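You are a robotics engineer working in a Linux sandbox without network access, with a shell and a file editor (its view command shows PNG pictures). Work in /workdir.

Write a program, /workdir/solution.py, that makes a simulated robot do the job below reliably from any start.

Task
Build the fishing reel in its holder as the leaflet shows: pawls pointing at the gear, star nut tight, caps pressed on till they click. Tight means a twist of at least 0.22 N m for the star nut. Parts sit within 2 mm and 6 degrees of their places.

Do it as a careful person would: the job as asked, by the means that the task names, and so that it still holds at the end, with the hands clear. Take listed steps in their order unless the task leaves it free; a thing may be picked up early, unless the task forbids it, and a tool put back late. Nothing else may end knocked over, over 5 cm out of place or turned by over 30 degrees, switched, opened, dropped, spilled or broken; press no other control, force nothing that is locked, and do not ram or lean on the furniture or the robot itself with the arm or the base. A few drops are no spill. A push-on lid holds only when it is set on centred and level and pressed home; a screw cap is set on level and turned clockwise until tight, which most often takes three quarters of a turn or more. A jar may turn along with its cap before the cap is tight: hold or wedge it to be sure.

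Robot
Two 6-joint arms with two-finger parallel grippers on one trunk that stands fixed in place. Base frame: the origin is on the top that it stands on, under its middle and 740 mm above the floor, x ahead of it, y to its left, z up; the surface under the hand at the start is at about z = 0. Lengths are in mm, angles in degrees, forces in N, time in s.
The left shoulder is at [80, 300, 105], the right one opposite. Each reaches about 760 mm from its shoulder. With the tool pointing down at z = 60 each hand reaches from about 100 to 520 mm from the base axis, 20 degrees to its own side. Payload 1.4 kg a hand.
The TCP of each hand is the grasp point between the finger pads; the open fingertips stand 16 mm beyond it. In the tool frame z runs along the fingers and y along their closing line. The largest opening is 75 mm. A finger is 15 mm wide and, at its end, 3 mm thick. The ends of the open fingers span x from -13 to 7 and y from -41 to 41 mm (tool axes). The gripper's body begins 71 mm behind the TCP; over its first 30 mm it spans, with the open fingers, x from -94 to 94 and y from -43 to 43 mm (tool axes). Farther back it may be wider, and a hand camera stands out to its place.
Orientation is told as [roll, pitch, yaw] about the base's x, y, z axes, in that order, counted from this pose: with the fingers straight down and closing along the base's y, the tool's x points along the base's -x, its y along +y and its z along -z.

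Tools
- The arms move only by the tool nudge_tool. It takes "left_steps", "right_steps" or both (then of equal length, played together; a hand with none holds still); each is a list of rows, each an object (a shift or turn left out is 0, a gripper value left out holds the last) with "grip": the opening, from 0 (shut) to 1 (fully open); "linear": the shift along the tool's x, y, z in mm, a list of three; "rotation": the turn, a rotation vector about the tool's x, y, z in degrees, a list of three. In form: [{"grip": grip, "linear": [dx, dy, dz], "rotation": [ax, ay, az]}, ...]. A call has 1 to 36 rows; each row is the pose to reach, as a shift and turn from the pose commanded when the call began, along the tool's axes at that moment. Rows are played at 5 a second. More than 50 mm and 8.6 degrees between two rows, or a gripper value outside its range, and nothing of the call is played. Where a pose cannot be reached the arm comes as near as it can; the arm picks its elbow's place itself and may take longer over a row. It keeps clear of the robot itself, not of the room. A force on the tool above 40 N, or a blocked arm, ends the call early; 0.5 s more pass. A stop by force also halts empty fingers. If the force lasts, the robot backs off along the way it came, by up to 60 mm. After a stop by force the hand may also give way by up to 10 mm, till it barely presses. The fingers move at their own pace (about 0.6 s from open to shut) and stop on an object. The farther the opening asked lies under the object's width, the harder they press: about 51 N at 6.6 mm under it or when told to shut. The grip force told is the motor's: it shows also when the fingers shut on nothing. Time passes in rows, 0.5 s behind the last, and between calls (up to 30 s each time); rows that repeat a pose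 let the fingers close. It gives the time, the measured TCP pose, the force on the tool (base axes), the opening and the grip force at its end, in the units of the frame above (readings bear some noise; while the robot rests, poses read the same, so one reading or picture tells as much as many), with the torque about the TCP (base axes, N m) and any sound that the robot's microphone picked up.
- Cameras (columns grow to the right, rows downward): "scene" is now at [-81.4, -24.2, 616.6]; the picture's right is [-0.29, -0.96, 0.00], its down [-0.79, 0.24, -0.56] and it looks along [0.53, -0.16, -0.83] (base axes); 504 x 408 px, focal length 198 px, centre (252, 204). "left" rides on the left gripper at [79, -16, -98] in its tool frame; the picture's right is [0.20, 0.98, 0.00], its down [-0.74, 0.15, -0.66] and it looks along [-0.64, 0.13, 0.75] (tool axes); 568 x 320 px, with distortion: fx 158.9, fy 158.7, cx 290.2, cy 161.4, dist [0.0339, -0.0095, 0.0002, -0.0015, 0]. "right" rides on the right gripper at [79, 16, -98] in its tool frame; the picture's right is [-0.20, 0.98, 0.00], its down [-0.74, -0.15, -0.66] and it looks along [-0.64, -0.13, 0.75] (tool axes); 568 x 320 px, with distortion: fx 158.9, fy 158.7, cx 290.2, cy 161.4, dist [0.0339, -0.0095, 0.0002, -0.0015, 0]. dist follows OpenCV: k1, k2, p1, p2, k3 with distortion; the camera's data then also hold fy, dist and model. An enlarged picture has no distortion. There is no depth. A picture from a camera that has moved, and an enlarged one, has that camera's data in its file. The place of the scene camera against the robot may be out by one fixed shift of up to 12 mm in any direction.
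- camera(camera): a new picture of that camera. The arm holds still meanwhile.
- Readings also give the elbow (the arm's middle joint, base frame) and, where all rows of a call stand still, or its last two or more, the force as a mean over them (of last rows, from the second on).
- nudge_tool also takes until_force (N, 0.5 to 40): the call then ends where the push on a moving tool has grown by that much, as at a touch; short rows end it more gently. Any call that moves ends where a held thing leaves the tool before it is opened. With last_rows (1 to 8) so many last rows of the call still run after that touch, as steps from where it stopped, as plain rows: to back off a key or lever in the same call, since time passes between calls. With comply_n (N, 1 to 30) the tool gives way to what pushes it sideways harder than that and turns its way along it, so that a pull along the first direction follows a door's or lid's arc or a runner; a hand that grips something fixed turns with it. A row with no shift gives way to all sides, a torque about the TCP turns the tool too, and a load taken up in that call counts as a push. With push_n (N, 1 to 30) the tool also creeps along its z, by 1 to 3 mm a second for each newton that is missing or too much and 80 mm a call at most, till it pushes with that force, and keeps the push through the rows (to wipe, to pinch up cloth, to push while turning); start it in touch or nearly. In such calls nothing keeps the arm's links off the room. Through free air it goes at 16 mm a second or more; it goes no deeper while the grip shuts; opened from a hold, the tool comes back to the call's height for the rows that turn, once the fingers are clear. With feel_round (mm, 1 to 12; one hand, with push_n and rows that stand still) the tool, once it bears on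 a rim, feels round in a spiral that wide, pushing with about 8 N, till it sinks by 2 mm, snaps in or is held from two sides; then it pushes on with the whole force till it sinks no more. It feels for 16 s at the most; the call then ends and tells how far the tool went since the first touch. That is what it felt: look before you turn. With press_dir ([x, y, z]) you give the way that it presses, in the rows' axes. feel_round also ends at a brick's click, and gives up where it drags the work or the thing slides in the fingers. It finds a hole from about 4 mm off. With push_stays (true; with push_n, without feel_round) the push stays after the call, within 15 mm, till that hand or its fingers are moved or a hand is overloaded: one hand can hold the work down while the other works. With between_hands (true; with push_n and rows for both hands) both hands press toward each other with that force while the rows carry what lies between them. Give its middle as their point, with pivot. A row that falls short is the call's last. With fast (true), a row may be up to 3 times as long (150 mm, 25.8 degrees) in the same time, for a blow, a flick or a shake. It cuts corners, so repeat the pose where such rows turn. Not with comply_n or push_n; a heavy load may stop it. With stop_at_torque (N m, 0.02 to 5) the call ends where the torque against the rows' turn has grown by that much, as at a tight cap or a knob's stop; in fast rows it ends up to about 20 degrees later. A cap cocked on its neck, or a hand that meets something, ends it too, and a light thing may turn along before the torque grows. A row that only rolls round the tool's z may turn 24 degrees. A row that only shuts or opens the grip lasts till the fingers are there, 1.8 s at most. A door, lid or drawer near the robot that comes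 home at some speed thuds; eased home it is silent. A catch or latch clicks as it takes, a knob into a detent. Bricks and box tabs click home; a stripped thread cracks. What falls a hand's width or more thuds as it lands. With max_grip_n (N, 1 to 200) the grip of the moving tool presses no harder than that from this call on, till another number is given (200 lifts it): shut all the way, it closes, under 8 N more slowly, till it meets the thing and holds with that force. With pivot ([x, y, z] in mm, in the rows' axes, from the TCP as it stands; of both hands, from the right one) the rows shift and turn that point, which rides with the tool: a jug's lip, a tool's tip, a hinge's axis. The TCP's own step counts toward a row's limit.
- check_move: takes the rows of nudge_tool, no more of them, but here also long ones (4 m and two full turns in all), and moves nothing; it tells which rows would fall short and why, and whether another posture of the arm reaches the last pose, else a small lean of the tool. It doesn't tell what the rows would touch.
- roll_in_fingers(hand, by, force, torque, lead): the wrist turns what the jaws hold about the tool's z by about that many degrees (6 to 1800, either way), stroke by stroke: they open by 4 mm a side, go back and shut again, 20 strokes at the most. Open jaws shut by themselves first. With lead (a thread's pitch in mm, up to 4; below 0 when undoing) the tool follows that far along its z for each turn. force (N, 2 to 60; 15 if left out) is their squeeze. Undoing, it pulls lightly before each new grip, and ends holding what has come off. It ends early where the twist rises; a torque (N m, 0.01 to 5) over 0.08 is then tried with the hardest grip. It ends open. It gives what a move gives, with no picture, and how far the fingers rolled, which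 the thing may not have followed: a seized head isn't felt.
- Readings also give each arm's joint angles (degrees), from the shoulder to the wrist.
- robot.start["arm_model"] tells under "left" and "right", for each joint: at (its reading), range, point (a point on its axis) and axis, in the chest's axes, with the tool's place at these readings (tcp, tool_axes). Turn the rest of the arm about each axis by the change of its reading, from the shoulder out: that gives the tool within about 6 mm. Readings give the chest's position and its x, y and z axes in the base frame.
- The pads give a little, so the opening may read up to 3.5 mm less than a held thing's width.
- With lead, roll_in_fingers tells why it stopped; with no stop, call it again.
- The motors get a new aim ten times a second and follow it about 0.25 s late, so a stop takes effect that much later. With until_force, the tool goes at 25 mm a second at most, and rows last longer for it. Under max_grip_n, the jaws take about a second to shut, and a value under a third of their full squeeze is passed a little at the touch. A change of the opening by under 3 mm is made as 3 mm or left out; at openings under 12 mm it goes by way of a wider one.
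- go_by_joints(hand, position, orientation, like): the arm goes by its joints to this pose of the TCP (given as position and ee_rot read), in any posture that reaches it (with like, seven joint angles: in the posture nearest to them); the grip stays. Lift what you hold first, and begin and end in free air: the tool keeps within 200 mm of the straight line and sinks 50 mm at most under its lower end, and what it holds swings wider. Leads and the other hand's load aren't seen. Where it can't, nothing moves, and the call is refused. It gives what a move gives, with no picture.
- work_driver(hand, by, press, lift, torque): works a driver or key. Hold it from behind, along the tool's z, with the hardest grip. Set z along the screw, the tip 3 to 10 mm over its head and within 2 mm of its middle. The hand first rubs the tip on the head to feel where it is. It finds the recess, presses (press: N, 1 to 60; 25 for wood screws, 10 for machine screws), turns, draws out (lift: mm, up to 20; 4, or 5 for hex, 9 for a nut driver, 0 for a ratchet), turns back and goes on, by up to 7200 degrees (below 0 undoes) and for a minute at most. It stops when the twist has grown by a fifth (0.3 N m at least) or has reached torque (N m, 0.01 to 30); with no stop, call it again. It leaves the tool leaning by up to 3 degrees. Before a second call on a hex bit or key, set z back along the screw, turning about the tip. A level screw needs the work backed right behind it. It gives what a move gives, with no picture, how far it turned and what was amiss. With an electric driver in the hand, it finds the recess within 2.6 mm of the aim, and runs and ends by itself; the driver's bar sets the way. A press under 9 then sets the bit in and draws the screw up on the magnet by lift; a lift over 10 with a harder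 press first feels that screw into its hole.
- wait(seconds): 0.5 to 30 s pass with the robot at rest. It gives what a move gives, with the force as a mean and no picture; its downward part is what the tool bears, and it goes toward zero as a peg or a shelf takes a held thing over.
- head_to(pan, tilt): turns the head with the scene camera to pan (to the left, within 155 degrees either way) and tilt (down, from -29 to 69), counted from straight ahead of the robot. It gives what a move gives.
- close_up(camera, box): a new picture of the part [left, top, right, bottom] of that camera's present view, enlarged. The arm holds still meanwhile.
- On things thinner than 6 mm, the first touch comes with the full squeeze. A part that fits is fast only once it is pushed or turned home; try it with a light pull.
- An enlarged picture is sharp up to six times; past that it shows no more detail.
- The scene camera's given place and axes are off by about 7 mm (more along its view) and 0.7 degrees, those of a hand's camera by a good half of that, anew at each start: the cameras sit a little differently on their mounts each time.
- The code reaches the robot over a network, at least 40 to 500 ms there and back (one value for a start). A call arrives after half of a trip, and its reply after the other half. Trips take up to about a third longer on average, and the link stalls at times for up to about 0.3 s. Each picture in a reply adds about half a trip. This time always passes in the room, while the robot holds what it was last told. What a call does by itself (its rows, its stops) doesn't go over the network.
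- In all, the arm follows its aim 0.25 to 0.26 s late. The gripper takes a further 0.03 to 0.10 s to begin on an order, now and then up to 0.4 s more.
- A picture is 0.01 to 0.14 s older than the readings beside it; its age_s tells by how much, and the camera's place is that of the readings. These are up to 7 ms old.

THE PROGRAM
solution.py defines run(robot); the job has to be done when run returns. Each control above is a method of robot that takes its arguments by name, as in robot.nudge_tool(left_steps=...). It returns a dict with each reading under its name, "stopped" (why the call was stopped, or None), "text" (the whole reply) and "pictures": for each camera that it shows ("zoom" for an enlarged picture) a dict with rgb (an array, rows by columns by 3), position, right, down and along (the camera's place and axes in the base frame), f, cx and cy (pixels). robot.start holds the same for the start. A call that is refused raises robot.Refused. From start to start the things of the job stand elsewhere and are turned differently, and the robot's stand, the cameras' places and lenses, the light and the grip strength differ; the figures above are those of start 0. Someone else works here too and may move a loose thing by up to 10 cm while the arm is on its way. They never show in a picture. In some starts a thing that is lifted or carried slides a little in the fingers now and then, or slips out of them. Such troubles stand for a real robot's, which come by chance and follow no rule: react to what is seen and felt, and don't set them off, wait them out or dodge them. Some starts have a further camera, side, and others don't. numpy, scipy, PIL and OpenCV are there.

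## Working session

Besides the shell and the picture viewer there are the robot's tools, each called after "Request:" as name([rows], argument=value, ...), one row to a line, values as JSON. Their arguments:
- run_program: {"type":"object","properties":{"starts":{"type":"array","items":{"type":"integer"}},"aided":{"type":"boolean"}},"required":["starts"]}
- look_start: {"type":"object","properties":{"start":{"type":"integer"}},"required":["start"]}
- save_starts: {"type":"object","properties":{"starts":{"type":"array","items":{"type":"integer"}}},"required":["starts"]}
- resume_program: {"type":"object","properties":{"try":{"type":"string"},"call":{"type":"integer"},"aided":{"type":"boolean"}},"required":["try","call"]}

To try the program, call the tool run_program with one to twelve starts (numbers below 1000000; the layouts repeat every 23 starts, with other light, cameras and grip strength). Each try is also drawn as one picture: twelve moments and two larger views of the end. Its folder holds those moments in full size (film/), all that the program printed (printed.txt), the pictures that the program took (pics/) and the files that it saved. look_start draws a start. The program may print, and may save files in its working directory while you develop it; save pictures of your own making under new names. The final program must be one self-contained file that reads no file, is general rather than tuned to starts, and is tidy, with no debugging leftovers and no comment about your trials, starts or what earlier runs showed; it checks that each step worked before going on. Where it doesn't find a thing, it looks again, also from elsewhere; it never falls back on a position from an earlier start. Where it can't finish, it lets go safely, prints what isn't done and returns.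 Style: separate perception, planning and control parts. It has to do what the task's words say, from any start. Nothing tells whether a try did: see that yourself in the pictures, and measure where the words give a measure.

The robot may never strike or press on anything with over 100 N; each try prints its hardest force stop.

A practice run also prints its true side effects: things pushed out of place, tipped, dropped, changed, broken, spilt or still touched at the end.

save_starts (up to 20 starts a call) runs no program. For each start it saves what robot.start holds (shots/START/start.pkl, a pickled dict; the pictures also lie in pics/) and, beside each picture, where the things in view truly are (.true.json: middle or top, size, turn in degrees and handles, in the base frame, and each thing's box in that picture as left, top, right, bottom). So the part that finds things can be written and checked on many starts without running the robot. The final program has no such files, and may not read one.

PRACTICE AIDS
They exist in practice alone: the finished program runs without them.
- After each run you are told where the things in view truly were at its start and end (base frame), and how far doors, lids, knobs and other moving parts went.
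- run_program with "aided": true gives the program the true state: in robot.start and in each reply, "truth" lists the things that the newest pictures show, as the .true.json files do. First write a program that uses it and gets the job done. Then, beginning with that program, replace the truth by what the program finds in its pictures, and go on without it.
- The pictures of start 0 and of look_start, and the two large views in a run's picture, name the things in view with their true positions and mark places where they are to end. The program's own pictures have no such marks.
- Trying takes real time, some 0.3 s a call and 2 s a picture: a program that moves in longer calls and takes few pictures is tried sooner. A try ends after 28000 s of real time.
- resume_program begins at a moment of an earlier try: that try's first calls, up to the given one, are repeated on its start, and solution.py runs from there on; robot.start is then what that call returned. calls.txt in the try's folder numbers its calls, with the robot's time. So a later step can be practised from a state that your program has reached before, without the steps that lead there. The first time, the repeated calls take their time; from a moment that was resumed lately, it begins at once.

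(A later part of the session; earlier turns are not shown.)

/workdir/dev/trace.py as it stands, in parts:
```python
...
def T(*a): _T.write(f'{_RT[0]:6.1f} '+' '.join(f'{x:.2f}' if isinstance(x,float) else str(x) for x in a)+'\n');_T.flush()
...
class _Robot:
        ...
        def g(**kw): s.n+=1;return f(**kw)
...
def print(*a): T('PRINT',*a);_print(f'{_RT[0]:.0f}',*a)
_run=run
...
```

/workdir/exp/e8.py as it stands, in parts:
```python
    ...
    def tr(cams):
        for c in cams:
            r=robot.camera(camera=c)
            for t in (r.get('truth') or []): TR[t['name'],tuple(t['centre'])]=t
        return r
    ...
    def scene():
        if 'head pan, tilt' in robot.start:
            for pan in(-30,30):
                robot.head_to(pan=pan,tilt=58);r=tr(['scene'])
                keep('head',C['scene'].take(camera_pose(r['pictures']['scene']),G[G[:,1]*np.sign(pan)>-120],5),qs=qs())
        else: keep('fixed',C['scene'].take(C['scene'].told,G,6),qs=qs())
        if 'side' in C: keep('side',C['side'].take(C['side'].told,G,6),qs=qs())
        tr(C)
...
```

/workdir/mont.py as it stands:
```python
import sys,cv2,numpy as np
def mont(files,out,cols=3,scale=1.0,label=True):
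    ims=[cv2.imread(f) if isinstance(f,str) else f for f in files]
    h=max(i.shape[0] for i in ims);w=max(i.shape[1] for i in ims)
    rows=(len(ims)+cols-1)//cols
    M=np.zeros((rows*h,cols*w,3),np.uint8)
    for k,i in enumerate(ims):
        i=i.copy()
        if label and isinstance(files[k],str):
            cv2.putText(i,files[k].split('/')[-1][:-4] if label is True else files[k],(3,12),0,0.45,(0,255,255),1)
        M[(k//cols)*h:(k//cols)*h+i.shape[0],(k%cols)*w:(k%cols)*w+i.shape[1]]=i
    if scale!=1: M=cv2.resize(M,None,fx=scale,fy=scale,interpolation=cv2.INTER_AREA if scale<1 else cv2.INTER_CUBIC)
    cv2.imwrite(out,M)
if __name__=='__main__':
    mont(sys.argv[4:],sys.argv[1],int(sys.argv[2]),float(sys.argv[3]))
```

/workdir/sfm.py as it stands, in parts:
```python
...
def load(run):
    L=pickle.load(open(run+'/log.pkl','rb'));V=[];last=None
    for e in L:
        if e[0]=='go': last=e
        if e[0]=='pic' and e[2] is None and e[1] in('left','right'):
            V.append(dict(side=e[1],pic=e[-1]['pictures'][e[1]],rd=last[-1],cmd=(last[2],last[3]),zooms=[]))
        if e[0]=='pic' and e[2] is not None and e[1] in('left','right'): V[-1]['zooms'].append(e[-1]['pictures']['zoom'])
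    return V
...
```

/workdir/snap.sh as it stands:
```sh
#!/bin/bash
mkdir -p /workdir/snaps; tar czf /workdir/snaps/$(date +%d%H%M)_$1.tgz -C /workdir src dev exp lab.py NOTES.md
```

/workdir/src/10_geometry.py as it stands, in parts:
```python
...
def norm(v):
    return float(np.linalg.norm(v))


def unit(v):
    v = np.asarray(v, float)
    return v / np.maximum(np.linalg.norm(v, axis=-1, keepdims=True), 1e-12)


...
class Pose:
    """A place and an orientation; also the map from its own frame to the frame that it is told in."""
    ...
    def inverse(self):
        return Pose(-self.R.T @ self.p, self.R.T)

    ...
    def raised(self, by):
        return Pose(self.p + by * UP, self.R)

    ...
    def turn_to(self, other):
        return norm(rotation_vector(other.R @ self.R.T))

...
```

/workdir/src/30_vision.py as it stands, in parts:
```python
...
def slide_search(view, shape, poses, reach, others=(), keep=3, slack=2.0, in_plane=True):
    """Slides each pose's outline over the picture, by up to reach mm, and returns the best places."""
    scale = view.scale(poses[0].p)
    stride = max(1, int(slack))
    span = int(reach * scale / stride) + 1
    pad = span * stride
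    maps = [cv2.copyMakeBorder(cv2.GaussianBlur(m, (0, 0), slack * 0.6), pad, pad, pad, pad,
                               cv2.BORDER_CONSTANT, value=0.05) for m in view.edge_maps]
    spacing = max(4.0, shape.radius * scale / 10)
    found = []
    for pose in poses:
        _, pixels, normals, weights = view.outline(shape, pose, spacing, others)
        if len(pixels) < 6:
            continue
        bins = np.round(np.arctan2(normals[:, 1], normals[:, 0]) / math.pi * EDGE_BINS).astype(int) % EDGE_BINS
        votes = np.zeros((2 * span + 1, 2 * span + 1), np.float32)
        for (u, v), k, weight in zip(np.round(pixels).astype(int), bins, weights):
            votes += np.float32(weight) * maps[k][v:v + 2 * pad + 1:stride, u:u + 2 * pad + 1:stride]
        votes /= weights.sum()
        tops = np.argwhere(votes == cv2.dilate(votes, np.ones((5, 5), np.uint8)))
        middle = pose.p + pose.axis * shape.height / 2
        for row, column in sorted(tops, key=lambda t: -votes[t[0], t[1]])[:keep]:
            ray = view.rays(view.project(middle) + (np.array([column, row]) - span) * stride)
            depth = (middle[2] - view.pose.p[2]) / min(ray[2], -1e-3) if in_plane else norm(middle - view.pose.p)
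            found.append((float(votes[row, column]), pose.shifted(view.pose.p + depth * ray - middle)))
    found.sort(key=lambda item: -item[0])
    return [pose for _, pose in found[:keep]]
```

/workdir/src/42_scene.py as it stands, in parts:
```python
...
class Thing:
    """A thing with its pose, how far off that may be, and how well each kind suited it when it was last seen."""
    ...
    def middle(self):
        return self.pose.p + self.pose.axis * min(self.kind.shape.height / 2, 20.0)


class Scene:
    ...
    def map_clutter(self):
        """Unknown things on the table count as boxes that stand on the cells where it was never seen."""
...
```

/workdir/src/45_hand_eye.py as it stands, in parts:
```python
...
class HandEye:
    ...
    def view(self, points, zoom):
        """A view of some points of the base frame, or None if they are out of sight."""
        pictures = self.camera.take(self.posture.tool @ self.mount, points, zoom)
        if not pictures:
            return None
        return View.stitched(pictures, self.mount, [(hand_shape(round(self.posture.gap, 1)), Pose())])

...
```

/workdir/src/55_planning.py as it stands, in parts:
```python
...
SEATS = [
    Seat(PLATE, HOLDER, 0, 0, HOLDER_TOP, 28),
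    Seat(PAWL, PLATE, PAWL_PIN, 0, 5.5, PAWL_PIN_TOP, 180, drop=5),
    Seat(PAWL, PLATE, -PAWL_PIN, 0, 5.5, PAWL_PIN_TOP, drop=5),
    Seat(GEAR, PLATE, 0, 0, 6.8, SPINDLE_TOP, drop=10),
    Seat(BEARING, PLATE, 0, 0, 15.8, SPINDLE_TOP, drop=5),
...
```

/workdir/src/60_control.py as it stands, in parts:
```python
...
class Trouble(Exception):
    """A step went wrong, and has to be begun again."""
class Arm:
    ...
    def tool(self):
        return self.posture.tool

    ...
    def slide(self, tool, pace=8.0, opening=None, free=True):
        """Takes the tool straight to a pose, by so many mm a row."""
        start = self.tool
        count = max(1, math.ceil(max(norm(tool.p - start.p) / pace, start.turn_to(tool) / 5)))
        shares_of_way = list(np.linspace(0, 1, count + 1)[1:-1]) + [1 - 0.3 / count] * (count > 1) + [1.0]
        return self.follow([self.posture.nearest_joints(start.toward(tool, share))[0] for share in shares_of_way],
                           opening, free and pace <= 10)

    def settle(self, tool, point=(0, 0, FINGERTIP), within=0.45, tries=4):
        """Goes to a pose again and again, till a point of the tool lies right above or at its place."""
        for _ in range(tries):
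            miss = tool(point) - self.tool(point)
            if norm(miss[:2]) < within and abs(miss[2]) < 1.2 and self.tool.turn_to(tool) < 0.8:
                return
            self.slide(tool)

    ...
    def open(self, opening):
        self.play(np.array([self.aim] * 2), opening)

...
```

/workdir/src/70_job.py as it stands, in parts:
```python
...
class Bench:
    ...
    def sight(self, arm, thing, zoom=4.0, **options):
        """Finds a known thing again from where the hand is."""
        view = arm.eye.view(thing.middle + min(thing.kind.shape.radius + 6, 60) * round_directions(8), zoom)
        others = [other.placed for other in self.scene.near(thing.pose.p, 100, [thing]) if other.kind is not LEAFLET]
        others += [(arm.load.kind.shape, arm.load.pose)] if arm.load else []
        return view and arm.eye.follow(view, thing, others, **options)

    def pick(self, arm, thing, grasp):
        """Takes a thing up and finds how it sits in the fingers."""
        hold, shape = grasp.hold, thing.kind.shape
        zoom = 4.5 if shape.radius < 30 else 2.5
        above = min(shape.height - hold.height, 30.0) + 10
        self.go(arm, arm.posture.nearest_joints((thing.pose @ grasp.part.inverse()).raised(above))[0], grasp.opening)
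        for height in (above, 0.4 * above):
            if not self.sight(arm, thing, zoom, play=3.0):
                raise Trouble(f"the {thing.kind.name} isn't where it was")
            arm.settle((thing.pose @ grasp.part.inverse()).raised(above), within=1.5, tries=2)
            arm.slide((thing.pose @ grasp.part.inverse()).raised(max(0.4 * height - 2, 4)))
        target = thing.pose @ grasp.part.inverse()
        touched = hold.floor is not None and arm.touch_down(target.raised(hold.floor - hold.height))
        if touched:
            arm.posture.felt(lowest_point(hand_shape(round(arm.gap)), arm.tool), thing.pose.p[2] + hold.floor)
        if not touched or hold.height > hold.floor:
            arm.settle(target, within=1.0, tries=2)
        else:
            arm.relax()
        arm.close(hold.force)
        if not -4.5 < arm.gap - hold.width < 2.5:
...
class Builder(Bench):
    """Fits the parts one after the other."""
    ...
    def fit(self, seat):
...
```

```bash
cd /workdir && cat src/45_hand_eye.py dev/trace.py show.py lab.py mk.sh
```

```text
# ======================================================================================================
# Perception: where a hand truly is, and what its camera sees
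# ======================================================================================================

FIRST_ERRORS = np.array([1.0, 1.2, 1.2, 2.5, 2.0, 2.0, 2.0, 2.0, 2.0])
ERROR_DRIFT = np.array([0.3, 0.4, 0.4, 0.9, 0.5, 0.5, 1.0, 1.0, 1.0])


class Posture:
    """An arm's joint readings, and a running estimate of how far the true joints and the true tool are off them."""

    def __init__(self, side):
        self.linkage = Linkage(side)
        self.read = None
        self.gap = 75.0
        self.errors, self.covariance = np.zeros(9), np.diag(FIRST_ERRORS ** 2)

    def note(self, reply):
        side = self.linkage.side
        roll, pitch, yaw = reply[side + "_ee_rot"]
        read = self.linkage.solve(Pose(reply[side + "_position"], rot_z(yaw) @ rot_y(pitch) @ rot_x(roll) @ TOOL_DOWN))[0]
        if self.read is not None:
            change = np.abs(read - self.read).max()
            self.covariance = self.covariance + np.diag(ERROR_DRIFT ** 2) * min(change / 60 + 0.02 * (change > 0.1), 1.0)
        self.read, self.gap = read, float(reply[side + "_finger_gap"])

    @property
    def tool(self):
        return self.tool_at(self.read)

    def tool_at(self, read):
        return self.linkage.tool(read + self.errors[:6]).shifted(self.errors[6:])

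    def nearest_joints(self, tool):
        """The readings that bring the tool nearest to a pose, and how much room they have to the arm's limits."""
        joints, short = self.linkage.solve(tool.shifted(-self.errors[6:]))
        joints = joints - self.errors[:6]
        room = min((joints - LOWEST_JOINTS).min(), (HIGHEST_JOINTS - joints).min(), joints[2] - FOREARM_BEND, -2 * short)
        return np.clip(joints, LOWEST_JOINTS + 1, HIGHEST_JOINTS - 1), room

    def effect_at(self, point):
        return np.hstack([self.linkage.twist(self.read + self.errors[:6], point), np.eye(6)[:, :3]])

    def felt(self, point, height):
        """Takes in that a point of the hand touches something at a known height."""
        effect = self.effect_at(point)[2]
        gain = self.covariance @ effect / (effect @ self.covariance @ effect + 0.3 ** 2)
        self.errors = self.errors + gain * (height - point[2])
        self.covariance = self.covariance - np.outer(gain, effect @ self.covariance)

    def blockers(self):
        """The arm, for views of other cameras."""
        return [(Shape(self.linkage.links(self.read + self.errors[:6])), Pose()), (hand_shape(round(self.gap)), self.tool),
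                (camera_shape(self.linkage.sign), self.tool)]


class HandEye:
    """A hand's camera. Its views are told in the tool's frame."""

    def __init__(self, robot, posture):
        self.posture = posture
        self.camera = Camera(robot, posture.linkage.side)
        self.mount = posture.tool.inverse() @ self.camera.told

    def view(self, points, zoom):
        """A view of some points of the base frame, or None if they are out of sight."""
        pictures = self.camera.take(self.posture.tool @ self.mount, points, zoom)
        if not pictures:
            return None
        return View.stitched(pictures, self.mount, [(hand_shape(round(self.posture.gap, 1)), Pose())])

    def calibrate(self):
        """Finds the camera's true place on the hand from the fingertips in its picture; tells if it could."""
        hand = hand_shape(round(self.posture.gap, 1))
        view = self.view(self.posture.tool([(x, y, z) for x, z in ((0, 25), (0, -25)) for y in (-55, 55)]), 3.0)
        view.blockers = []
        doubt = Doubt(spread(8, 0.4), about=self.mount.p)
        poses = [Pose(depth * self.mount.axis) for depth in range(-20, 21, 4)]
        coarse = view.shrunk(0.5)
        fits = [refine([coarse], hand, pose, Pose(), doubt)
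                for pose in slide_search(coarse, hand, poses, 15, keep=5, in_plane=False)]
        if not fits:
            return False
        fit = refine([view], hand, max(fits, key=lambda fit: fit.score).pose, Pose(), doubt, widths=(2, 1.2, 1), spacing=3)
        if fit.score > 0.4:
            self.mount = fit.pose.inverse() @ self.mount
        return fit.score > 0.4

    def follow(self, view, thing, others=(), least=0.3, play=None, yaw_play=3.0, finest=8.0):
        """Finds a known thing in a view. This corrects both the thing's place and the idea of where the hand is."""
        shape, posture = thing.kind.shape, self.posture
        world = view.moved(posture.tool)
        about = thing.pose.inverse()(thing.middle)
        effect = posture.effect_at(thing.middle)
        play = max(thing.unsure, 1.0) if play is None else play
        own = spread((play, play, 0.01), (0.01, 0.01, yaw_play))
        ray = np.concatenate([unit(thing.middle - world.pose.p), np.zeros(3)])
        coarseness = norm(thing.middle - world.pose.p) / shape.radius
        total = (effect @ posture.covariance @ effect.T + own + np.outer(ray, ray) * (0.2 + 0.1 * coarseness) ** 2
                 + spread(0.1, 0.1 + 0.1 * coarseness))
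        reach = np.clip(3 * math.sqrt(np.linalg.eigvalsh(total[:3, :3])[-1]), 4, 45)
        turns = np.arange(-2 * yaw_play, 2 * yaw_play + 1, 6.0) if thing.kind.period and yaw_play > 5 else [0.0]
        fit = locate(world, shape, [thing.pose.turned(rot_z(turn)) for turn in turns], reach, Doubt(total, about),
                     others, thing.pose, finest)
        off = np.concatenate([fit.pose(about) - thing.middle, rotation_vector(fit.pose.R @ thing.pose.R.T)])
        pull = np.linalg.solve(total, off)
        if fit.score < least or fit.count < 15 or off @ pull > 40:
            return None
        gain = posture.covariance @ effect.T @ np.linalg.inv(total)
        posture.errors = posture.errors - gain @ off
        posture.covariance = posture.covariance - gain @ (total - np.linalg.inv(fit.information)) @ gain.T
        moved = own @ pull
        thing.pose = thing.pose.turned(rot_z(moved[5]), thing.middle).shifted(flat(moved))
        thing.unsure = min(thing.unsure, 2.0)
        return fit

    def look_round(self, scene, point, reach, zoom=2.5):
        """Brings the scene up to date around a point: finds the known things again, and notes new ones."""
        view = self.view([point + share * reach * way for way in round_directions(12) for share in (0.1, 0.6, 1)], zoom)
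        if view is None:
            return []
        self.clear_cells(scene, view, point, reach)
        seen = [thing for thing in scene.near(point, reach) if thing.kind is not LEAFLET and thing.state != FITTED
                and view.contains(view.project(self.posture.tool.inverse()(thing.middle)))]
        confirmed = []
        for thing in sorted(seen, key=lambda thing: (thing.kind not in LARGE_KINDS, -thing.merit)):
            others = [other.placed for other in scene.near(thing.pose.p, 120, [thing]) if other.unsure < 3]
            sure = thing.kind in LARGE_KINDS or thing.merit > 0.45
            if sure and self.follow(view, thing, others, 0.35 if thing.kind in LARGE_KINDS else 0.5, finest=4.0):
                confirmed.append(thing)
        finder = Finder(view.moved(self.posture.tool))
        finder.explain(FEET, Pose(), 8)
        for thing in scene.near(point, reach + 200):
            if thing in confirmed or thing.state != LOOSE or thing.kind in LARGE_KINDS and thing not in seen:
                finder.explain(*thing.placed, 2 if thing in confirmed else 8)
        scene.drop_absent(finder, confirmed)
        for kind in (PLATE, SPOOL):
            if scene.one(kind) in [None] + [thing for thing in seen if thing not in confirmed]:
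                sighting = finder.large(kind, point, reach)
                if sighting and sighting.merit > 0.3:
                    confirmed.append(scene.take_in(sighting, 3.0, True))
                    finder.explain(kind.shape, sighting.pose)
        for sighting in finder.small(SMALL_KINDS, lambda place: norm(flat(place - point)) < reach + 20):
            confirmed.append(scene.take_in(sighting, 3.0, True))
        scene.map_clutter()
        return confirmed

    def clear_cells(self, scene, view, point, reach):
        colours = Finder(view.moved(self.posture.tool)).from_above(CELLS)
        near = np.hypot(*(CELLS - point)[..., :2].transpose(2, 0, 1)) < reach + 50
        scene.bare |= ndimage.binary_erosion(colours == TABLE, iterations=2) & near

    def held(self, view, kind, expected, shift, turn):
        """Fits a thing between the fingers. Its doubt is told along the hand's way, the closing line and its own axis."""
        way = unit(np.cross([0, 1, 0], expected.axis))
        axes = np.array([way, np.cross(expected.axis, way), expected.axis]).T
        doubt = Doubt(spread(shift, turn, axes), about=expected.inverse()([0, 0, 10]))
        return locate(view, kind.shape, [expected], 2 + 2 * max(shift), doubt, (), expected, 8.0)
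# ---- dev tracing ----
import pickle,time,os,traceback
np.set_printoptions(precision=1,suppress=True,linewidth=200)
_T=open('trace.txt','w');_N=[0];_B=[None];_RT=[0]
def T(*a): _T.write(f'{_RT[0]:6.1f} '+' '.join(f'{x:.2f}' if isinstance(x,float) else str(x) for x in a)+'\n');_T.flush()
def _pack(v): return dict(png=cv2.imencode('.jpg',v.rgb[:,:,::-1],[1,96,cv2.IMWRITE_JPEG_SAMPLING_FACTOR,cv2.IMWRITE_JPEG_SAMPLING_FACTOR_444])[1],filled=cv2.imencode('.png',v.filled.astype('u1'))[1],f=v.f,centre=v.centre,pose=(v.pose.p,v.pose.R))
def _shot(tag,view,items,**kw):
    _N[0]+=1;os.makedirs('dbg',exist_ok=True)
    e=_pack(view);e.update(tag=tag,t=_RT[0],items=[(k.name,p.p,p.R) for k,p in items],**kw);pickle.dump(e,open(f'dbg/{_N[0]:04d}.pkl','wb'));return f'#{_N[0]}'
def _things(sc): return [(t.kind.name,t.pose.p,t.pose.R,t.state,t.merit) for t in sc.things]
def _wrap(cls,name):
    def deco(f):
        old=getattr(cls,name);setattr(cls,name,lambda *a,**k:f(old,*a,**k));return f
    return deco
@_wrap(Posture,'note')
def _(old,s,r): _RT[0]=r['t'];old(s,r)
@_wrap(Arm,'note')
def _(old,s,r):
    old(s,r);x=r['text']
    for l in x.split('\n'):
        if not(l.startswith(('left_','right_','chest','head ','t:')) or not l.strip()): T('  TEXT',l[:260])
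    if r['stopped']: T('  STOPPED',r['stopped'])
@_wrap(HandEye,'follow')
def _(old,s,view,thing,others=(),*a,**k):
    t0=s.posture.tool;p0=thing.pose;L=[];g=globals();lo=g['locate']
    g['locate']=lambda *a,**k:(L.append(lo(*a,**k)),L[-1])[1]
    try: f=old(s,view,thing,others,*a,**k)
    finally: g['locate']=lo
    t1=s.posture.tool
    n=_shot('follow',view,[(thing.kind,t0.inverse()@L[0].pose)],gap=s.posture.gap,tool=(t1.p,t1.R),read=s.posture.read,side=s.posture.linkage.side,things=_things(_B[0].scene))
    T('  follow',n,thing.kind.name,'ok' if f else 'FAIL',L[0].score,int(L[0].count),'tool',t1.p-t0.p,rotation_vector(t1.R@t0.R.T),'thing',(thing.pose.p-p0.p)[:2],round(wrap(thing.pose.yaw-p0.yaw),1));return f
@_wrap(HandEye,'held')
def _(old,s,view,kind,exp,*a):
    f=old(s,view,kind,exp,*a);n=_shot('held',view,[(kind,f.pose)],gap=s.posture.gap)
    T('  held',n,kind.name,f.score,'gap',s.posture.gap,'d',f.pose.p-exp.p,rotation_vector(f.pose.R@exp.R.T));return f
@_wrap(HandEye,'calibrate')
def _(old,s): r=old(s);T('calib',r,s.mount.p);return r
@_wrap(HandEye,'look_round')
def _(old,s,sc,*a,**k):
    V=[];ov=s.view;s.view=lambda *a:(V.append(ov(*a)),V[-1])[1]
    try: r=old(s,sc,*a,**k)
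    finally: del s.view
    t=s.posture.tool;n=V[0] and _shot('round',V[0],[(x.kind,t.inverse()@x.pose) for x in r],gap=s.posture.gap,tool=(t.p,t.R))
    T(' round',n,[f'{x.kind.name} {x.merit:.2f} {x.pose.p[:2]}' for x in r],'err',s.posture.errors);return r
@_wrap(Scene,'survey')
def _(old,s,v):
    t=time.process_time();old(s,v);n=_shot('survey',v,[],qs={a.side:a.posture.read for a in _B[0].arms});T('survey',n,time.process_time()-t,len(s.things))
@_wrap(Bench,'survey')
def _(old,s): old(s);T('scene',[f'{x.kind.name[:9]} {x.merit:.2f} {x.pose.p[:2].astype(int)}' for x in s.scene.things])
@_wrap(Bench,'__init__')
def _(old,s,r): _B[0]=s;old(s,r)
@_wrap(Bench,'pick')
def _(old,s,arm,t,g): T('PICK',arm.side,t.kind.name,t.pose.p,'r',int(arm.linkage.reach_to(t.pose.p)),'way',int(wrap(g.way+t.pose.yaw-arm.linkage.direction_to(t.pose.p))),'lean',g.lean,'spare',g.spare);return old(s,arm,t,g)
@_wrap(Arm,'slide')
def _(old,s,tool,*a,**k):
    d=tool.p-s.tool.p;r=old(s,tool,*a,**k);P=(0,0,16)
    T('   slide',d,'miss',s.tool(P)-tool(P),round(s.tool.turn_to(tool),1),'F',np.array(s.reply[s.side+'_force']),*(['load z',s.load.pose.p[2]] if s.load else []));return r
@_wrap(Arm,'travel')
def _(old,s,st,*a,**k): T(' travel',s.side,[s.posture.tool_at(q).p.astype(int).tolist() for q in st]);return old(s,st,*a,**k)
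@_wrap(Posture,'felt')
def _(old,s,p,h): T('  felt',p[2]-h);old(s,p,h)
@_wrap(Arm,'close')
def _(old,s,f): old(s,f);T('  closed',s.gap,s.reply[s.side+'_finger_force'])
@_wrap(Builder,'fit')
def _(old,s,seat):
    pickle.dump(_state(s),open(f'state{SEATS.index(seat)}.pkl','wb'))
    T('==== FIT',SEATS.index(seat),seat.kind.name,'call',s.robot.n,'cpu',int(time.process_time()));return old(s,seat)
def _state(s):
    return dict(things=[(t.kind.name,t.pose.p,t.pose.R,t.state,{k.name:v for k,v in t.merits.items()},t.unsure) for t in s.scene.things],maps=(s.scene.bare,s.scene.foreign),n=s.robot.n,
      arms=[(a.aim,a.trail,a.posture.errors,a.posture.covariance,a.eye.mount.p,a.eye.mount.R,a.posture.read,a.gap) for a in s.arms])
class _Robot:
    def __init__(s,r): s._r=r;s.n=0;s.start=r.start;s.Refused=r.Refused
    def __getattr__(s,k):
        f=getattr(s._r,k)
        def g(**kw): s.n+=1;return f(**kw)
        return g
_print=print
def print(*a): T('PRINT',*a);_print(f'{_RT[0]:.0f}',*a)
_run=run
def run(robot):
    try: _run(_Robot(robot))
    except Exception: print(traceback.format_exc()[-900:])
    T('END cpu',time.process_time())
from lab import *
a=sys.argv;show(a[1],[int(x) for x in a[4:]],int(a[2]),w=int(a[3]))
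import glob,pickle,sys,time,json,os
for _f in sorted(glob.glob('/workdir/src/*.py')):
    if _f.split('/')[-1][:2]<os.environ.get('UPTO','99'): exec(compile(open(_f).read(),_f,'exec'))
from mont import mont
np.set_printoptions(precision=2,suppress=True,linewidth=160)
def draw(view,shape,pose,others=(),gain=1.0,up=1,im=None,col=(0,255,255),spacing=5):
    if im is None:
        im=(255*(view.rgb[:,:,::-1]/255.)**(1/gain)).astype('u1').copy()
        if up!=1: im=cv2.resize(im,None,fx=up,fy=up,interpolation=cv2.INTER_CUBIC)
    for u,v in view.outline(shape,pose,spacing,others)[1]:
        cv2.circle(im,(int(((u+.5)*up-.5)*16),int(((v+.5)*up-.5)*16)),8,col,-1,cv2.LINE_AA,4)
    return im
def tagged(run):
    L=pickle.load(open(run+'/log.pkl','rb'));out=[]
    for e in L:
        if e[0]=='go': rd=e[-1];side=e[1]
        if e[0]=='tag': out.append(dict(name=e[1],P=e[2],rd=rd,side=side,pics=[],run=run))
        if e[0]=='pic' and e[2] is not None and out: out[-1]['pics'].append(e[-1]['pictures']['zoom'])
    return out
def toolpose(r,s):
    e=r[s+'_ee_rot'];return Pose(r[s+'_position'],rot_z(e[2])@rot_y(e[1])@rot_x(e[0])@TOOL_DOWN)
def undist(p,z=2):
    K=np.array([[p['f'],0,p['cx']-.5],[0,p['fy'],p['cy']-.5],[0,0,1]]);K2=np.array([[p['f']*z,0,283.5],[0,p['f']*z,119.5],[0,0,1]])
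    m=cv2.initUndistortRectifyMap(K,np.array(p['dist'],float),None,K2,(568,320),cv2.CV_32FC1)
    return dict(p,rgb=cv2.remap(p['rgb'],*m,cv2.INTER_CUBIC),f=p['f']*z,cx=284,cy=120)
NAMES={'reel back plate':'plate','check pawl':'pawl','ratchet gear':'gear','ball bearing':'bearing','line spool':'spool','cork washer':'washer','pressure plate':'pplate','spacer sleeve':'sleeve','reel handle':'handle','line guard':'guard','star nut':'star','spindle cap':'scap','handle cap':'hcap'}
def truth(s):
    th={}
    for f in glob.glob(f'/workdir/shots/{s}/pics/*.true.json'):
        for t in json.load(open(f))['things']: th[(t['name'],tuple(t['centre']))]=t
    return list(th.values())
def unpack(e):
    rgb=cv2.imdecode(e['png'],1)[:,:,::-1].copy()
    return View(rgb,e['f'],e['centre'],Pose(*e['pose']),(),cv2.imdecode(e['filled'],0)>0)
def loadlog(run): return pickle.load(open(run+'/log.pkl','rb'))
try: KINDS={'reel back plate':PLATE,'check pawl':PAWL,'ratchet gear':GEAR,'ball bearing':BEARING,'line spool':SPOOL,'cork washer':WASHER,'pressure plate':PRESSURE_PLATE,'spacer sleeve':SLEEVE,'reel handle':HANDLE,'line guard':GUARD,'star nut':NUT,'spindle cap':SPINDLE_CAP,'handle cap':HANDLE_CAP,'washer rest':REST}
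except NameError: pass
def detect_all(v):
    F=Finder(v);res=[]
    for k,r in((HOLDER,85),(PLATE,60),(SPOOL,54)):
        g=F.large(k,(300,0),700,r)
        if g and g.merit>0.25: F.explain(k.shape,g.pose,4);res.append(g)
    return res+F.small()
def true_view(v,T,res=None,tol=60):
    from scipy.optimize import least_squares
    res=res or detect_all(v);A=[];B=[]
    for g in res:
        if g.merit<.45 or g.kind in(HOLDER,PLATE,PAWL): continue
        kk=REST if g.kind is REST_WITH_WASHER else g.kind
        c=[np.array(t['centre']) for t in T if KINDS.get(t['name']) is kk]
        if not c: continue
        c=min(c,key=lambda c:norm(flat(c-g.pose.p)));z=kk.shape.height*.75
        if norm(flat(c-g.pose.p))<tol: A.append(v.project(g.pose.p+z*UP));B.append(flat(c)+z*UP)
    A=np.array(A);B=np.array(B)
    def mv(x):
        w=copy.copy(v);w.pose=v.pose.turned(rotation(x[3:])).shifted(x[:3]);return w
    r=least_squares(lambda x:np.r_[(mv(x).project(B)-A).ravel()/.7,x/[10,10,10,2,2,2]],np.zeros(6),loss='soft_l1')
    return mv(r.x),r.x,np.abs(r.fun[:-6]).mean()*.7,len(A)
def topview(v,x0,x1,y0,y1,z=0,k=2,grid=20):
    G=np.dstack(np.meshgrid(np.arange(x0,x1,1/k),np.arange(y1,y0,-1/k),[z]));im=cv2.remap(v.rgb[:,:,::-1],v.project(G).astype('f4'),None,cv2.INTER_CUBIC)
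    im=(255*(im/255)**.6).astype('u1')
    for x in range(math.ceil(x0/grid)*grid,x1,grid):
        cv2.putText(im,str(x),(int((x-x0)*k)-8,10),0,.33,(0,255,255))
        for y in range(math.ceil(y0/grid)*grid,y1,grid): cv2.circle(im,(int((x-x0)*k),int((y1-y)*k)),1,(0,255,255),-1);cv2.putText(im,str(y),(0,int((y1-y)*k)+3),0,.33,(0,255,255))
    return im
def tv(s,tag,i):
    e=[e for e in loadlog(f'runs/013_start{s}') if e['tag']==tag][i];v=unpack(e);v.pose=Pose(*pickle.load(open('v/trueposes.pkl','rb'))[s,tag,i]);v.e=e;return v
def sideview(v,o,u0,u1,z0,z1,k=2,grid=20,e=None):
    o=np.array(o,float)
    if e is None: e=unit(np.cross(flat(o-v.pose.p),UP))
    G=np.dstack(np.meshgrid(np.arange(u0,u1,1/k),np.arange(z1,z0,-1/k)));G=o+G[...,:1]*e+G[...,1:]*UP
    im=cv2.remap(v.rgb[:,:,::-1],v.project(G).astype('f4'),None,cv2.INTER_CUBIC);im=(255*(im/255)**.5).astype('u1')
    for x in range(math.ceil(u0/grid)*grid,u1,grid):
        cv2.putText(im,str(x),(int((x-u0)*k)-8,10),0,.33,(0,255,255))
        for y in range(math.ceil(z0/grid)*grid,z1,grid): cv2.circle(im,(int((x-u0)*k),int((z1-y)*k)),1,(0,255,255),-1);cv2.putText(im,str(y),(0,int((z1-y)*k)+3),0,.33,(0,255,255))
    print('across',e,'elev',math.degrees(math.atan2(v.pose.p[2]-o[2],norm(flat(v.pose.p-o)))))
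    return im
def allkinds(): return {k.name:k for k in globals().values() if isinstance(k,Kind)}
def dbg(run,n):
    e=pickle.load(open(glob.glob(f'/workdir/runs/{run}*/dbg/{n:04d}.pkl')[0],'rb'));v=unpack(e)
    if 'gap' in e: v.blockers=[(hand_shape(round(e['gap'],1)),Pose())]
    return e,v
def show(run,ns,cols=3,out='/workdir/v/a.png',w=568,gain=1.3):
    ims=[];K=allkinds()
    for n in ns:
        e,v=dbg(run,n);k=min(w/v.size[0],w*.8/v.size[1])
        if k<1: v=v.shrunk(k)
        up=k if k>1 else 1
        im=draw(v,FEET,Pose((0,0,-1e5)),gain=gain,up=up)
        for nm,p,R in e['items']: draw(v,K[nm].shape,Pose(p,R),im=im,up=up,spacing=7/up)
        cv2.putText(im,f"{n} {e['tag']} "+','.join(i[0][:8] for i in e['items']),(3,12),0,.45,(0,255,255));ims.append(im)
    mont(ims,out,cols)
#!/bin/bash
# mk.sh [exp files...] : build solution.py from src + extras
cd /workdir; cat src/*.py "$@" > solution.py; python3 -c "compile(open('solution.py').read(),'s','exec')"; wc -l solution.py
```

```bash
cd /workdir && ./snap.sh draft1; ./mk.sh dev/trace.py
```

```text
2214 solution.py
```

Request:
run_program(starts=[3])

```text
start 3: the program ran to its end; ended at 73 s after 54 calls; force stops 0; side effects: reel plate is still touched; picture: runs/014_start3/film.png
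truly, at the start (base frame, mm): reel back plate middle [176.0, 53.0, 49.0], turned -92.0 degrees; ratchet gear middle [328.0, 98.0, 5.0], turned -95.0 degrees; ball bearing middle [356.0, 169.0, 4.0], turned -161.0 degrees; line spool middle [439.0, -222.0, 29.0], turned -80.0 degrees; ball bearing middle [374.0, 302.0, 4.0], turned -15.0 degrees; cork washer middle [382.0, -405.0, 17.0], turned -121.0 degrees; pressure plate middle [478.0, -509.0, 4.0], turned -122.0 degrees; spacer sleeve middle [275.0, -358.0, 6.0], turned -170.0 degrees; reel handle middle [454.0, -384.0, 13.0], turned -107.0 degrees; line guard middle [467.0, 76.0, 21.0], turned 85.0 degrees; spindle cap middle [288.0, -510.0, 7.0], turned -159.0 degrees; handle cap middle [416.0, 67.0, 7.0], turned -66.0 degrees; handle cap middle [490.0, 25.0, 7.0], turned -158.0 degrees; washer rest middle [382.0, -405.0, 8.0], turned -121.0 degrees; leaflet middle [621.0, -146.0, 133.0], turned -89.0 degrees; sea line box middle [650.0, 250.0, 55.0], turned -82.0 degrees
truly, at the end (base frame, mm): reel back plate middle [175.0, 51.0, 56.0], turned -92.0 degrees; check pawl middle [234.0, 204.0, 5.0], turned 22.0 degrees; check pawl middle [224.0, 155.0, 5.0], turned 9.0 degrees; ratchet gear middle [328.0, 98.0, 5.0], turned -95.0 degrees; ball bearing middle [356.0, 169.0, 4.0], turned -161.0 degrees; line spool middle [439.0, -222.0, 29.0], turned -80.0 degrees; ball bearing middle [374.0, 302.0, 4.0], turned -15.0 degrees; line guard middle [467.0, 76.0, 21.0], turned 85.0 degrees; handle cap middle [416.0, 67.0, 7.0], turned -66.0 degrees; handle cap middle [490.0, 25.0, 7.0], turned -158.0 degrees
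72 not done: the back plate can't be brought to its place
```

```bash
cd /workdir && cat runs/014_start3/trace.txt | cut -c1-330
```

```text
   0.0 calib True [ 76.7 -15.4 -95.7]
   0.0 calib True [  79.5   18.9 -104.2]
   0.0 survey #1 6.89 10
   0.0 scene ['leaflet 0.95 [ 625 -150]', 'holder 0.53 [ 286 -179]', 'back plat 0.64 [172  52]', 'spool 0.64 [ 440 -223]', 'bearing 0.77 [375 300]', 'line guar 0.57 [467  74]', 'handle 0.61 [ 182 -267]', 'handle ca 0.75 [417  65]', 'handle ca 0.76 [491  22]', 'sleeve 0.55 [ 275 -359]']
   0.0  travel left [[393, 295, 180], [260, 300, 205]]
  16.9   TEXT left joints allow a turn about the tool's z of: [130.0, -130.0]
  16.9  travel left [[21, 516, 204]]
  22.7   TEXT left joints allow a turn about the tool's z of: [130.0, -130.0]
  22.7  travel right [[397, -295, 179], [260, -300, 205]]
  25.9   TEXT right joints allow a turn about the tool's z of: [130.0, -130.0]
  25.9  travel right [[21, -516, 204]]
  31.6   TEXT right joints allow a turn about the tool's z of: [130.0, -130.0]
  31.6 survey #2 9.89 16
  31.6 scene ['leaflet 0.95 [ 625 -150]', 'back plat 0.64 [172  52]', 'spool 0.64 [ 440 -223]', 'line guar 0.57 [467  74]', 'handle 0.61 [ 182 -267]', 'handle ca 0.76 [491  22]', 'holder 0.54 [ 287 -179]', 'cork wash 0.66 [ 382 -407]', 'gear 0.61 [328  97]', 'bearing 0.79 [375 301]', 'bearing 0.74 [358 168]', 'pressure  0.83 [ 4
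  31.6 ==== FIT 0 back plate call 38 cpu 18
  31.6  travel right [[22, -516, 202], [155, 0, 129], [155, 0, 129]]
  55.0   TEXT right joints allow a turn about the tool's z of: [120.0, -120.0]
  55.0   follow #3 back plate ok 0.67 794 tool [-2.2 -7.4 -4.6] [-1.6  2.2 -1.5] thing [-1.1  1.3] 0.80
  55.0  round #4 ['back plate 0.64 [171.2  53.6]'] err [-0.9  0.4  0.7  1.1  1.6  0.8  0.5 -0.6 -0.4]
  55.0 PICK right back plate [171.2  53.6   0. ] r 370 way 1 lean 10 spare 6.00
  55.0  travel right [[153, -9, 124], [170, 51, 101], [170, 51, 101]]
  57.6   TEXT right joints allow a turn about the tool's z of: [120.0, -120.0]
  57.6   follow #5 back plate ok 0.68 1114 tool [-0.9 -0.3 -0.4] [-0.   0.1 -0.1] thing [0.5 0.4] -0.20
  59.2   TEXT right joints allow a turn about the tool's z of: [120.0, -120.0]
  59.2    slide [1.7 2.7 1.7] miss [-0.9 -1.2 -1.8] 0.40 F [-0.2 -2.1 -0.4]
  60.3   TEXT right joints allow a turn about the tool's z of: [120.0, -120.0]
  60.3    slide [0.9 1.1 1.7] miss [ 0.3  0.5 -0.3] 0.10 F [-0.3 -1.7 -1. ]
  62.3   TEXT right joints allow a turn about the tool's z of: [120.0, -120.0]
  62.3    slide [ -0.4  -0.6 -25.7] miss [-0.  -0.6 -0. ] 0.10 F [ 0.  -0.2  0.3]
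  62.3   follow #6 back plate ok 0.67 1149 tool [ 0.1  0.1 -0. ] [-0.  -0.   0.1] thing [-0.1 -0.3] -0.20
  64.7   TEXT right joints allow a turn about the tool's z of: [120.0, -120.0]
  64.7    slide [-0.2  0.2 26. ] miss [-0.2 -0.4 -1.5] 0.40 F [ 0.1  0.3 -0.3]
  65.8   TEXT right joints allow a turn about the tool's z of: [120.0, -120.0]
  65.8    slide [0.2 0.3 1.5] miss [ 0.3 -0.5 -1.1] 0.20 F [0.1 1.7 0.3]
  68.0   TEXT right joints allow a turn about the tool's z of: [120.0, -120.0]
  68.0    slide [ -0.3   0.5 -34.6] miss [-0.9 -0.1 -0.1] 0.20 F [0.5 0.  1.7]
  69.2   TEXT right joints allow a turn about the tool's z of: [120.0, -120.0]
  69.2    slide [ 0.9  0.1 -4.3] miss [-0.1 -1.  -0.7] 0.20 F [-1.1 -1.  -0.3]
  70.7   TEXT right joints allow a turn about the tool's z of: [120.0, -120.0]
  70.7   closed 11.00 59.90
  72.3   TEXT right joints allow a turn about the tool's z of: [120.0, -120.0]
  72.3    slide [ 0.  0. 12.] miss [-0.5 -1.9 -4.4] 0.60 F [-0.4 -0.3 -2.4] load z 7.55
  72.3   held #7 back plate 0.00 gap 11.00 d [ 65550.8  15492.9 -95509.1] [0. 0. 0.]
  72.3 PRINT not done: the back plate can't be brought to its place
  72.3 END cpu 19.12
```

View /workdir/runs/014_start3/film.png

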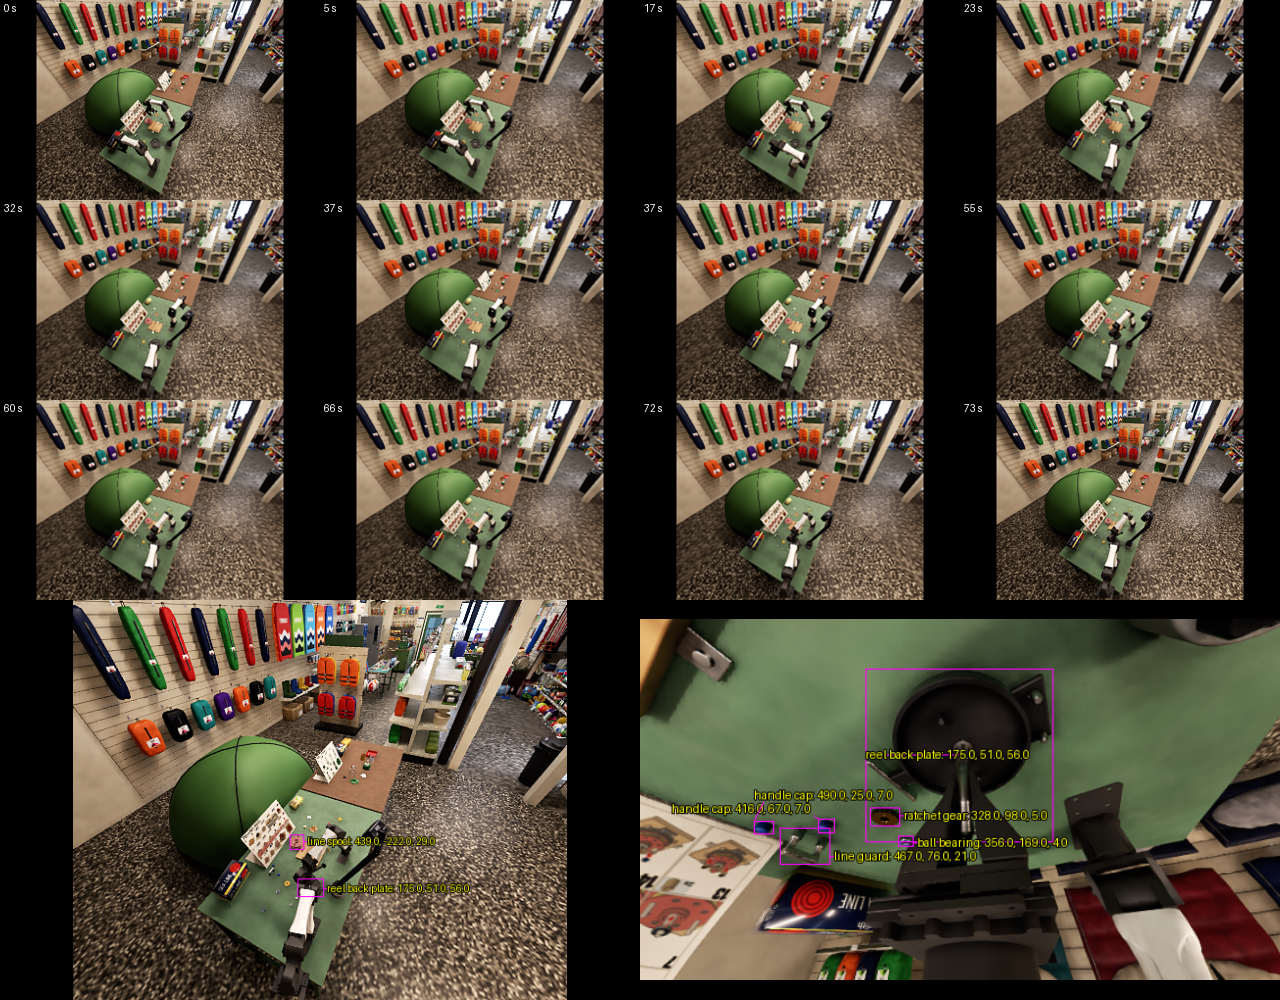

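```bash
cd /workdir && python3 - <<'E'
import re
def sub(f,a,b,n=1):
    s=open(f).read();assert a in s,(f,a);open(f,'w').write(s.replace(a,b) if n==0 else s.replace(a,b,n))
sub('src/30_vision.py','''depth = (middle[2] - view.pose.p[2]) / min(ray[2], -1e-3) if in_plane else norm(middle - view.pose.p)''',
'''normal = pose.axis if in_plane else -unit(middle - view.pose.p)
            depth = (middle - view.pose.p) @ normal / min(ray @ normal, -1e-3)''')
sub('src/70_job.py','''        for height in (above, 0.4 * above):
            if not self.sight(arm, thing, zoom, play=3.0):
                raise Trouble(f"the {thing.kind.name} isn't where it was")
            arm.settle((thing.pose @ grasp.part.inverse()).raised(above), within=1.5, tries=2)
            arm.slide((thing.pose @ grasp.part.inverse()).raised(max(0.4 * height - 2, 4)))
        target = thing.pose @ grasp.part.inverse()
''','''        for height, lower, play in ((above, above - 6, 3.0), (above - 6, 4.0, 1.0)):
            if not self.sight(arm, thing, zoom, play=play):
                raise Trouble(f"the {thing.kind.name} isn't where it was")
            target = thing.pose @ grasp.part.inverse()
            arm.settle(target.raised(height), within=grasp.spare / 2, tries=2)
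            arm.slide(target.raised(lower))
''')
sub('src/60_control.py','''abs(miss[2]) < 1.2 and self.tool.turn_to(tool) < 0.8:''','''abs(miss[2]) < max(within, 1.2) and self.tool.turn_to(tool) < max(within, 0.8):''')
sub('dev/trace.py',"if not(l.startswith(('left_','right_','chest','head ','t:'))","if not(l.startswith(('left_','right_','chest','head ','t:','left joints allow','right joints allow'))")
sub('dev/trace.py',"def g(**kw): s.n+=1;return f(**kw)","""def g(**kw):
            s.n+=1;r=f(**kw)
            if r.get('truth'): _truth(r['truth'])
            return r""")
sub('dev/trace.py',"class _Robot:","""_TR={}
def _truth(tr):
    for t in (tr['things'] if isinstance(tr,dict) else tr):
        key=t['name'];v=(tuple(t.get('centre',t.get('top',()))),t.get('turn',t.get('yaw')),tuple(t.get('size',())))
        if key not in _TR: _TR[key]=[];_TR.setdefault('first',T('TRUTH0',t) or 1)
        if v not in _TR[key]:
            if _RT[0]>0: T('      TRUTH',key,*v)
            _TR[key].append(v)
class _Robot:""")
s=open('dev/trace.py').read()
s=s.replace("def run(robot):\n","""_RESUME=None
def _resume(robot,k,st):
    r=robot.wait(seconds=0.5);r['pictures']={n:robot.camera(camera=n)['pictures'][n] for n in('scene','left','right')}
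    robot.start=r;robot.n+=st['n'];b=Builder(robot);K={k.name:k for k in globals().values() if isinstance(k,Kind)}
    for nm,p,R,state,m,u in st['things']:
        t=Thing(K[nm],Pose(p,R),{K[a]:v for a,v in m.items()},u);t.state=state;b.scene.things.append(t)
    b.scene.bare,b.scene.foreign=st['maps'];b.scene.map_clutter()
    for a,x in zip(b.arms,st['arms']):
        a.aim,a.trail,a.posture.errors,a.posture.covariance=x[:4];a.eye.mount=Pose(*x[4:6])
    _hook(b,k,st)
def _hook(b,k,st):
    try:
        for seat in SEATS[k:]: b.fit(seat)
    except Stuck as e: print('not done:',e)
def run(robot):
""").replace("try: _run(_Robot(robot))","try: _resume(_Robot(robot),*_RESUME) if _RESUME else _run(_Robot(robot))")
open('dev/trace.py','w').write(s)
open('res.py','w').write('''import sys,glob,pickle,base64,zlib,os
run,k=sys.argv[1],int(sys.argv[2]);d=glob.glob(f'runs/{run}*')[0];b=open(f'{d}/state{k}.pkl','rb').read()
open('dev/resume.py','w').write(f"import base64,zlib\\n_RESUME=({k},pickle.loads(zlib.decompress(base64.b64decode({base64.b64encode(zlib.compress(b))!r}))))\\n")
os.system('./mk.sh dev/trace.py dev/resume.py '+' '.join(sys.argv[3:]));print('try',d.split('/')[-1],'call',pickle.loads(b)['n'])
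''')
E
./mk.sh dev/trace.py; head -5 runs/014_start3/calls.txt | cut -c1-200; sed -n 36,41p runs/014_start3/calls.txt | cut -c1-200; python3 -c "
import json,glob;print(json.load(open(glob.glob('/workdir/shots/3/pics/*scene.true.json')[0]))['things'][0])"
```

```text
2240 solution.py
1 0.2 s close_up
2 0.6 s close_up
3 1.1 s close_up
4 1.4 s close_up
5 1.8 s close_up
36 36.4 s close_up
37 36.7 s close_up
38 37.1 s close_up
39 55.0 s nudge_tool
40 55.2 s close_up
41 55.6 s close_up
{'name': 'reel back plate', 'centre': [176.0, 53.0, 49.0], 'size': [120.0, 162.0, 98.0], 'yaw': -92.0, 'tilt': 0, 'foot_top_z': [0.0, 98.0], 'box': [229, 283, 255, 303]}
```

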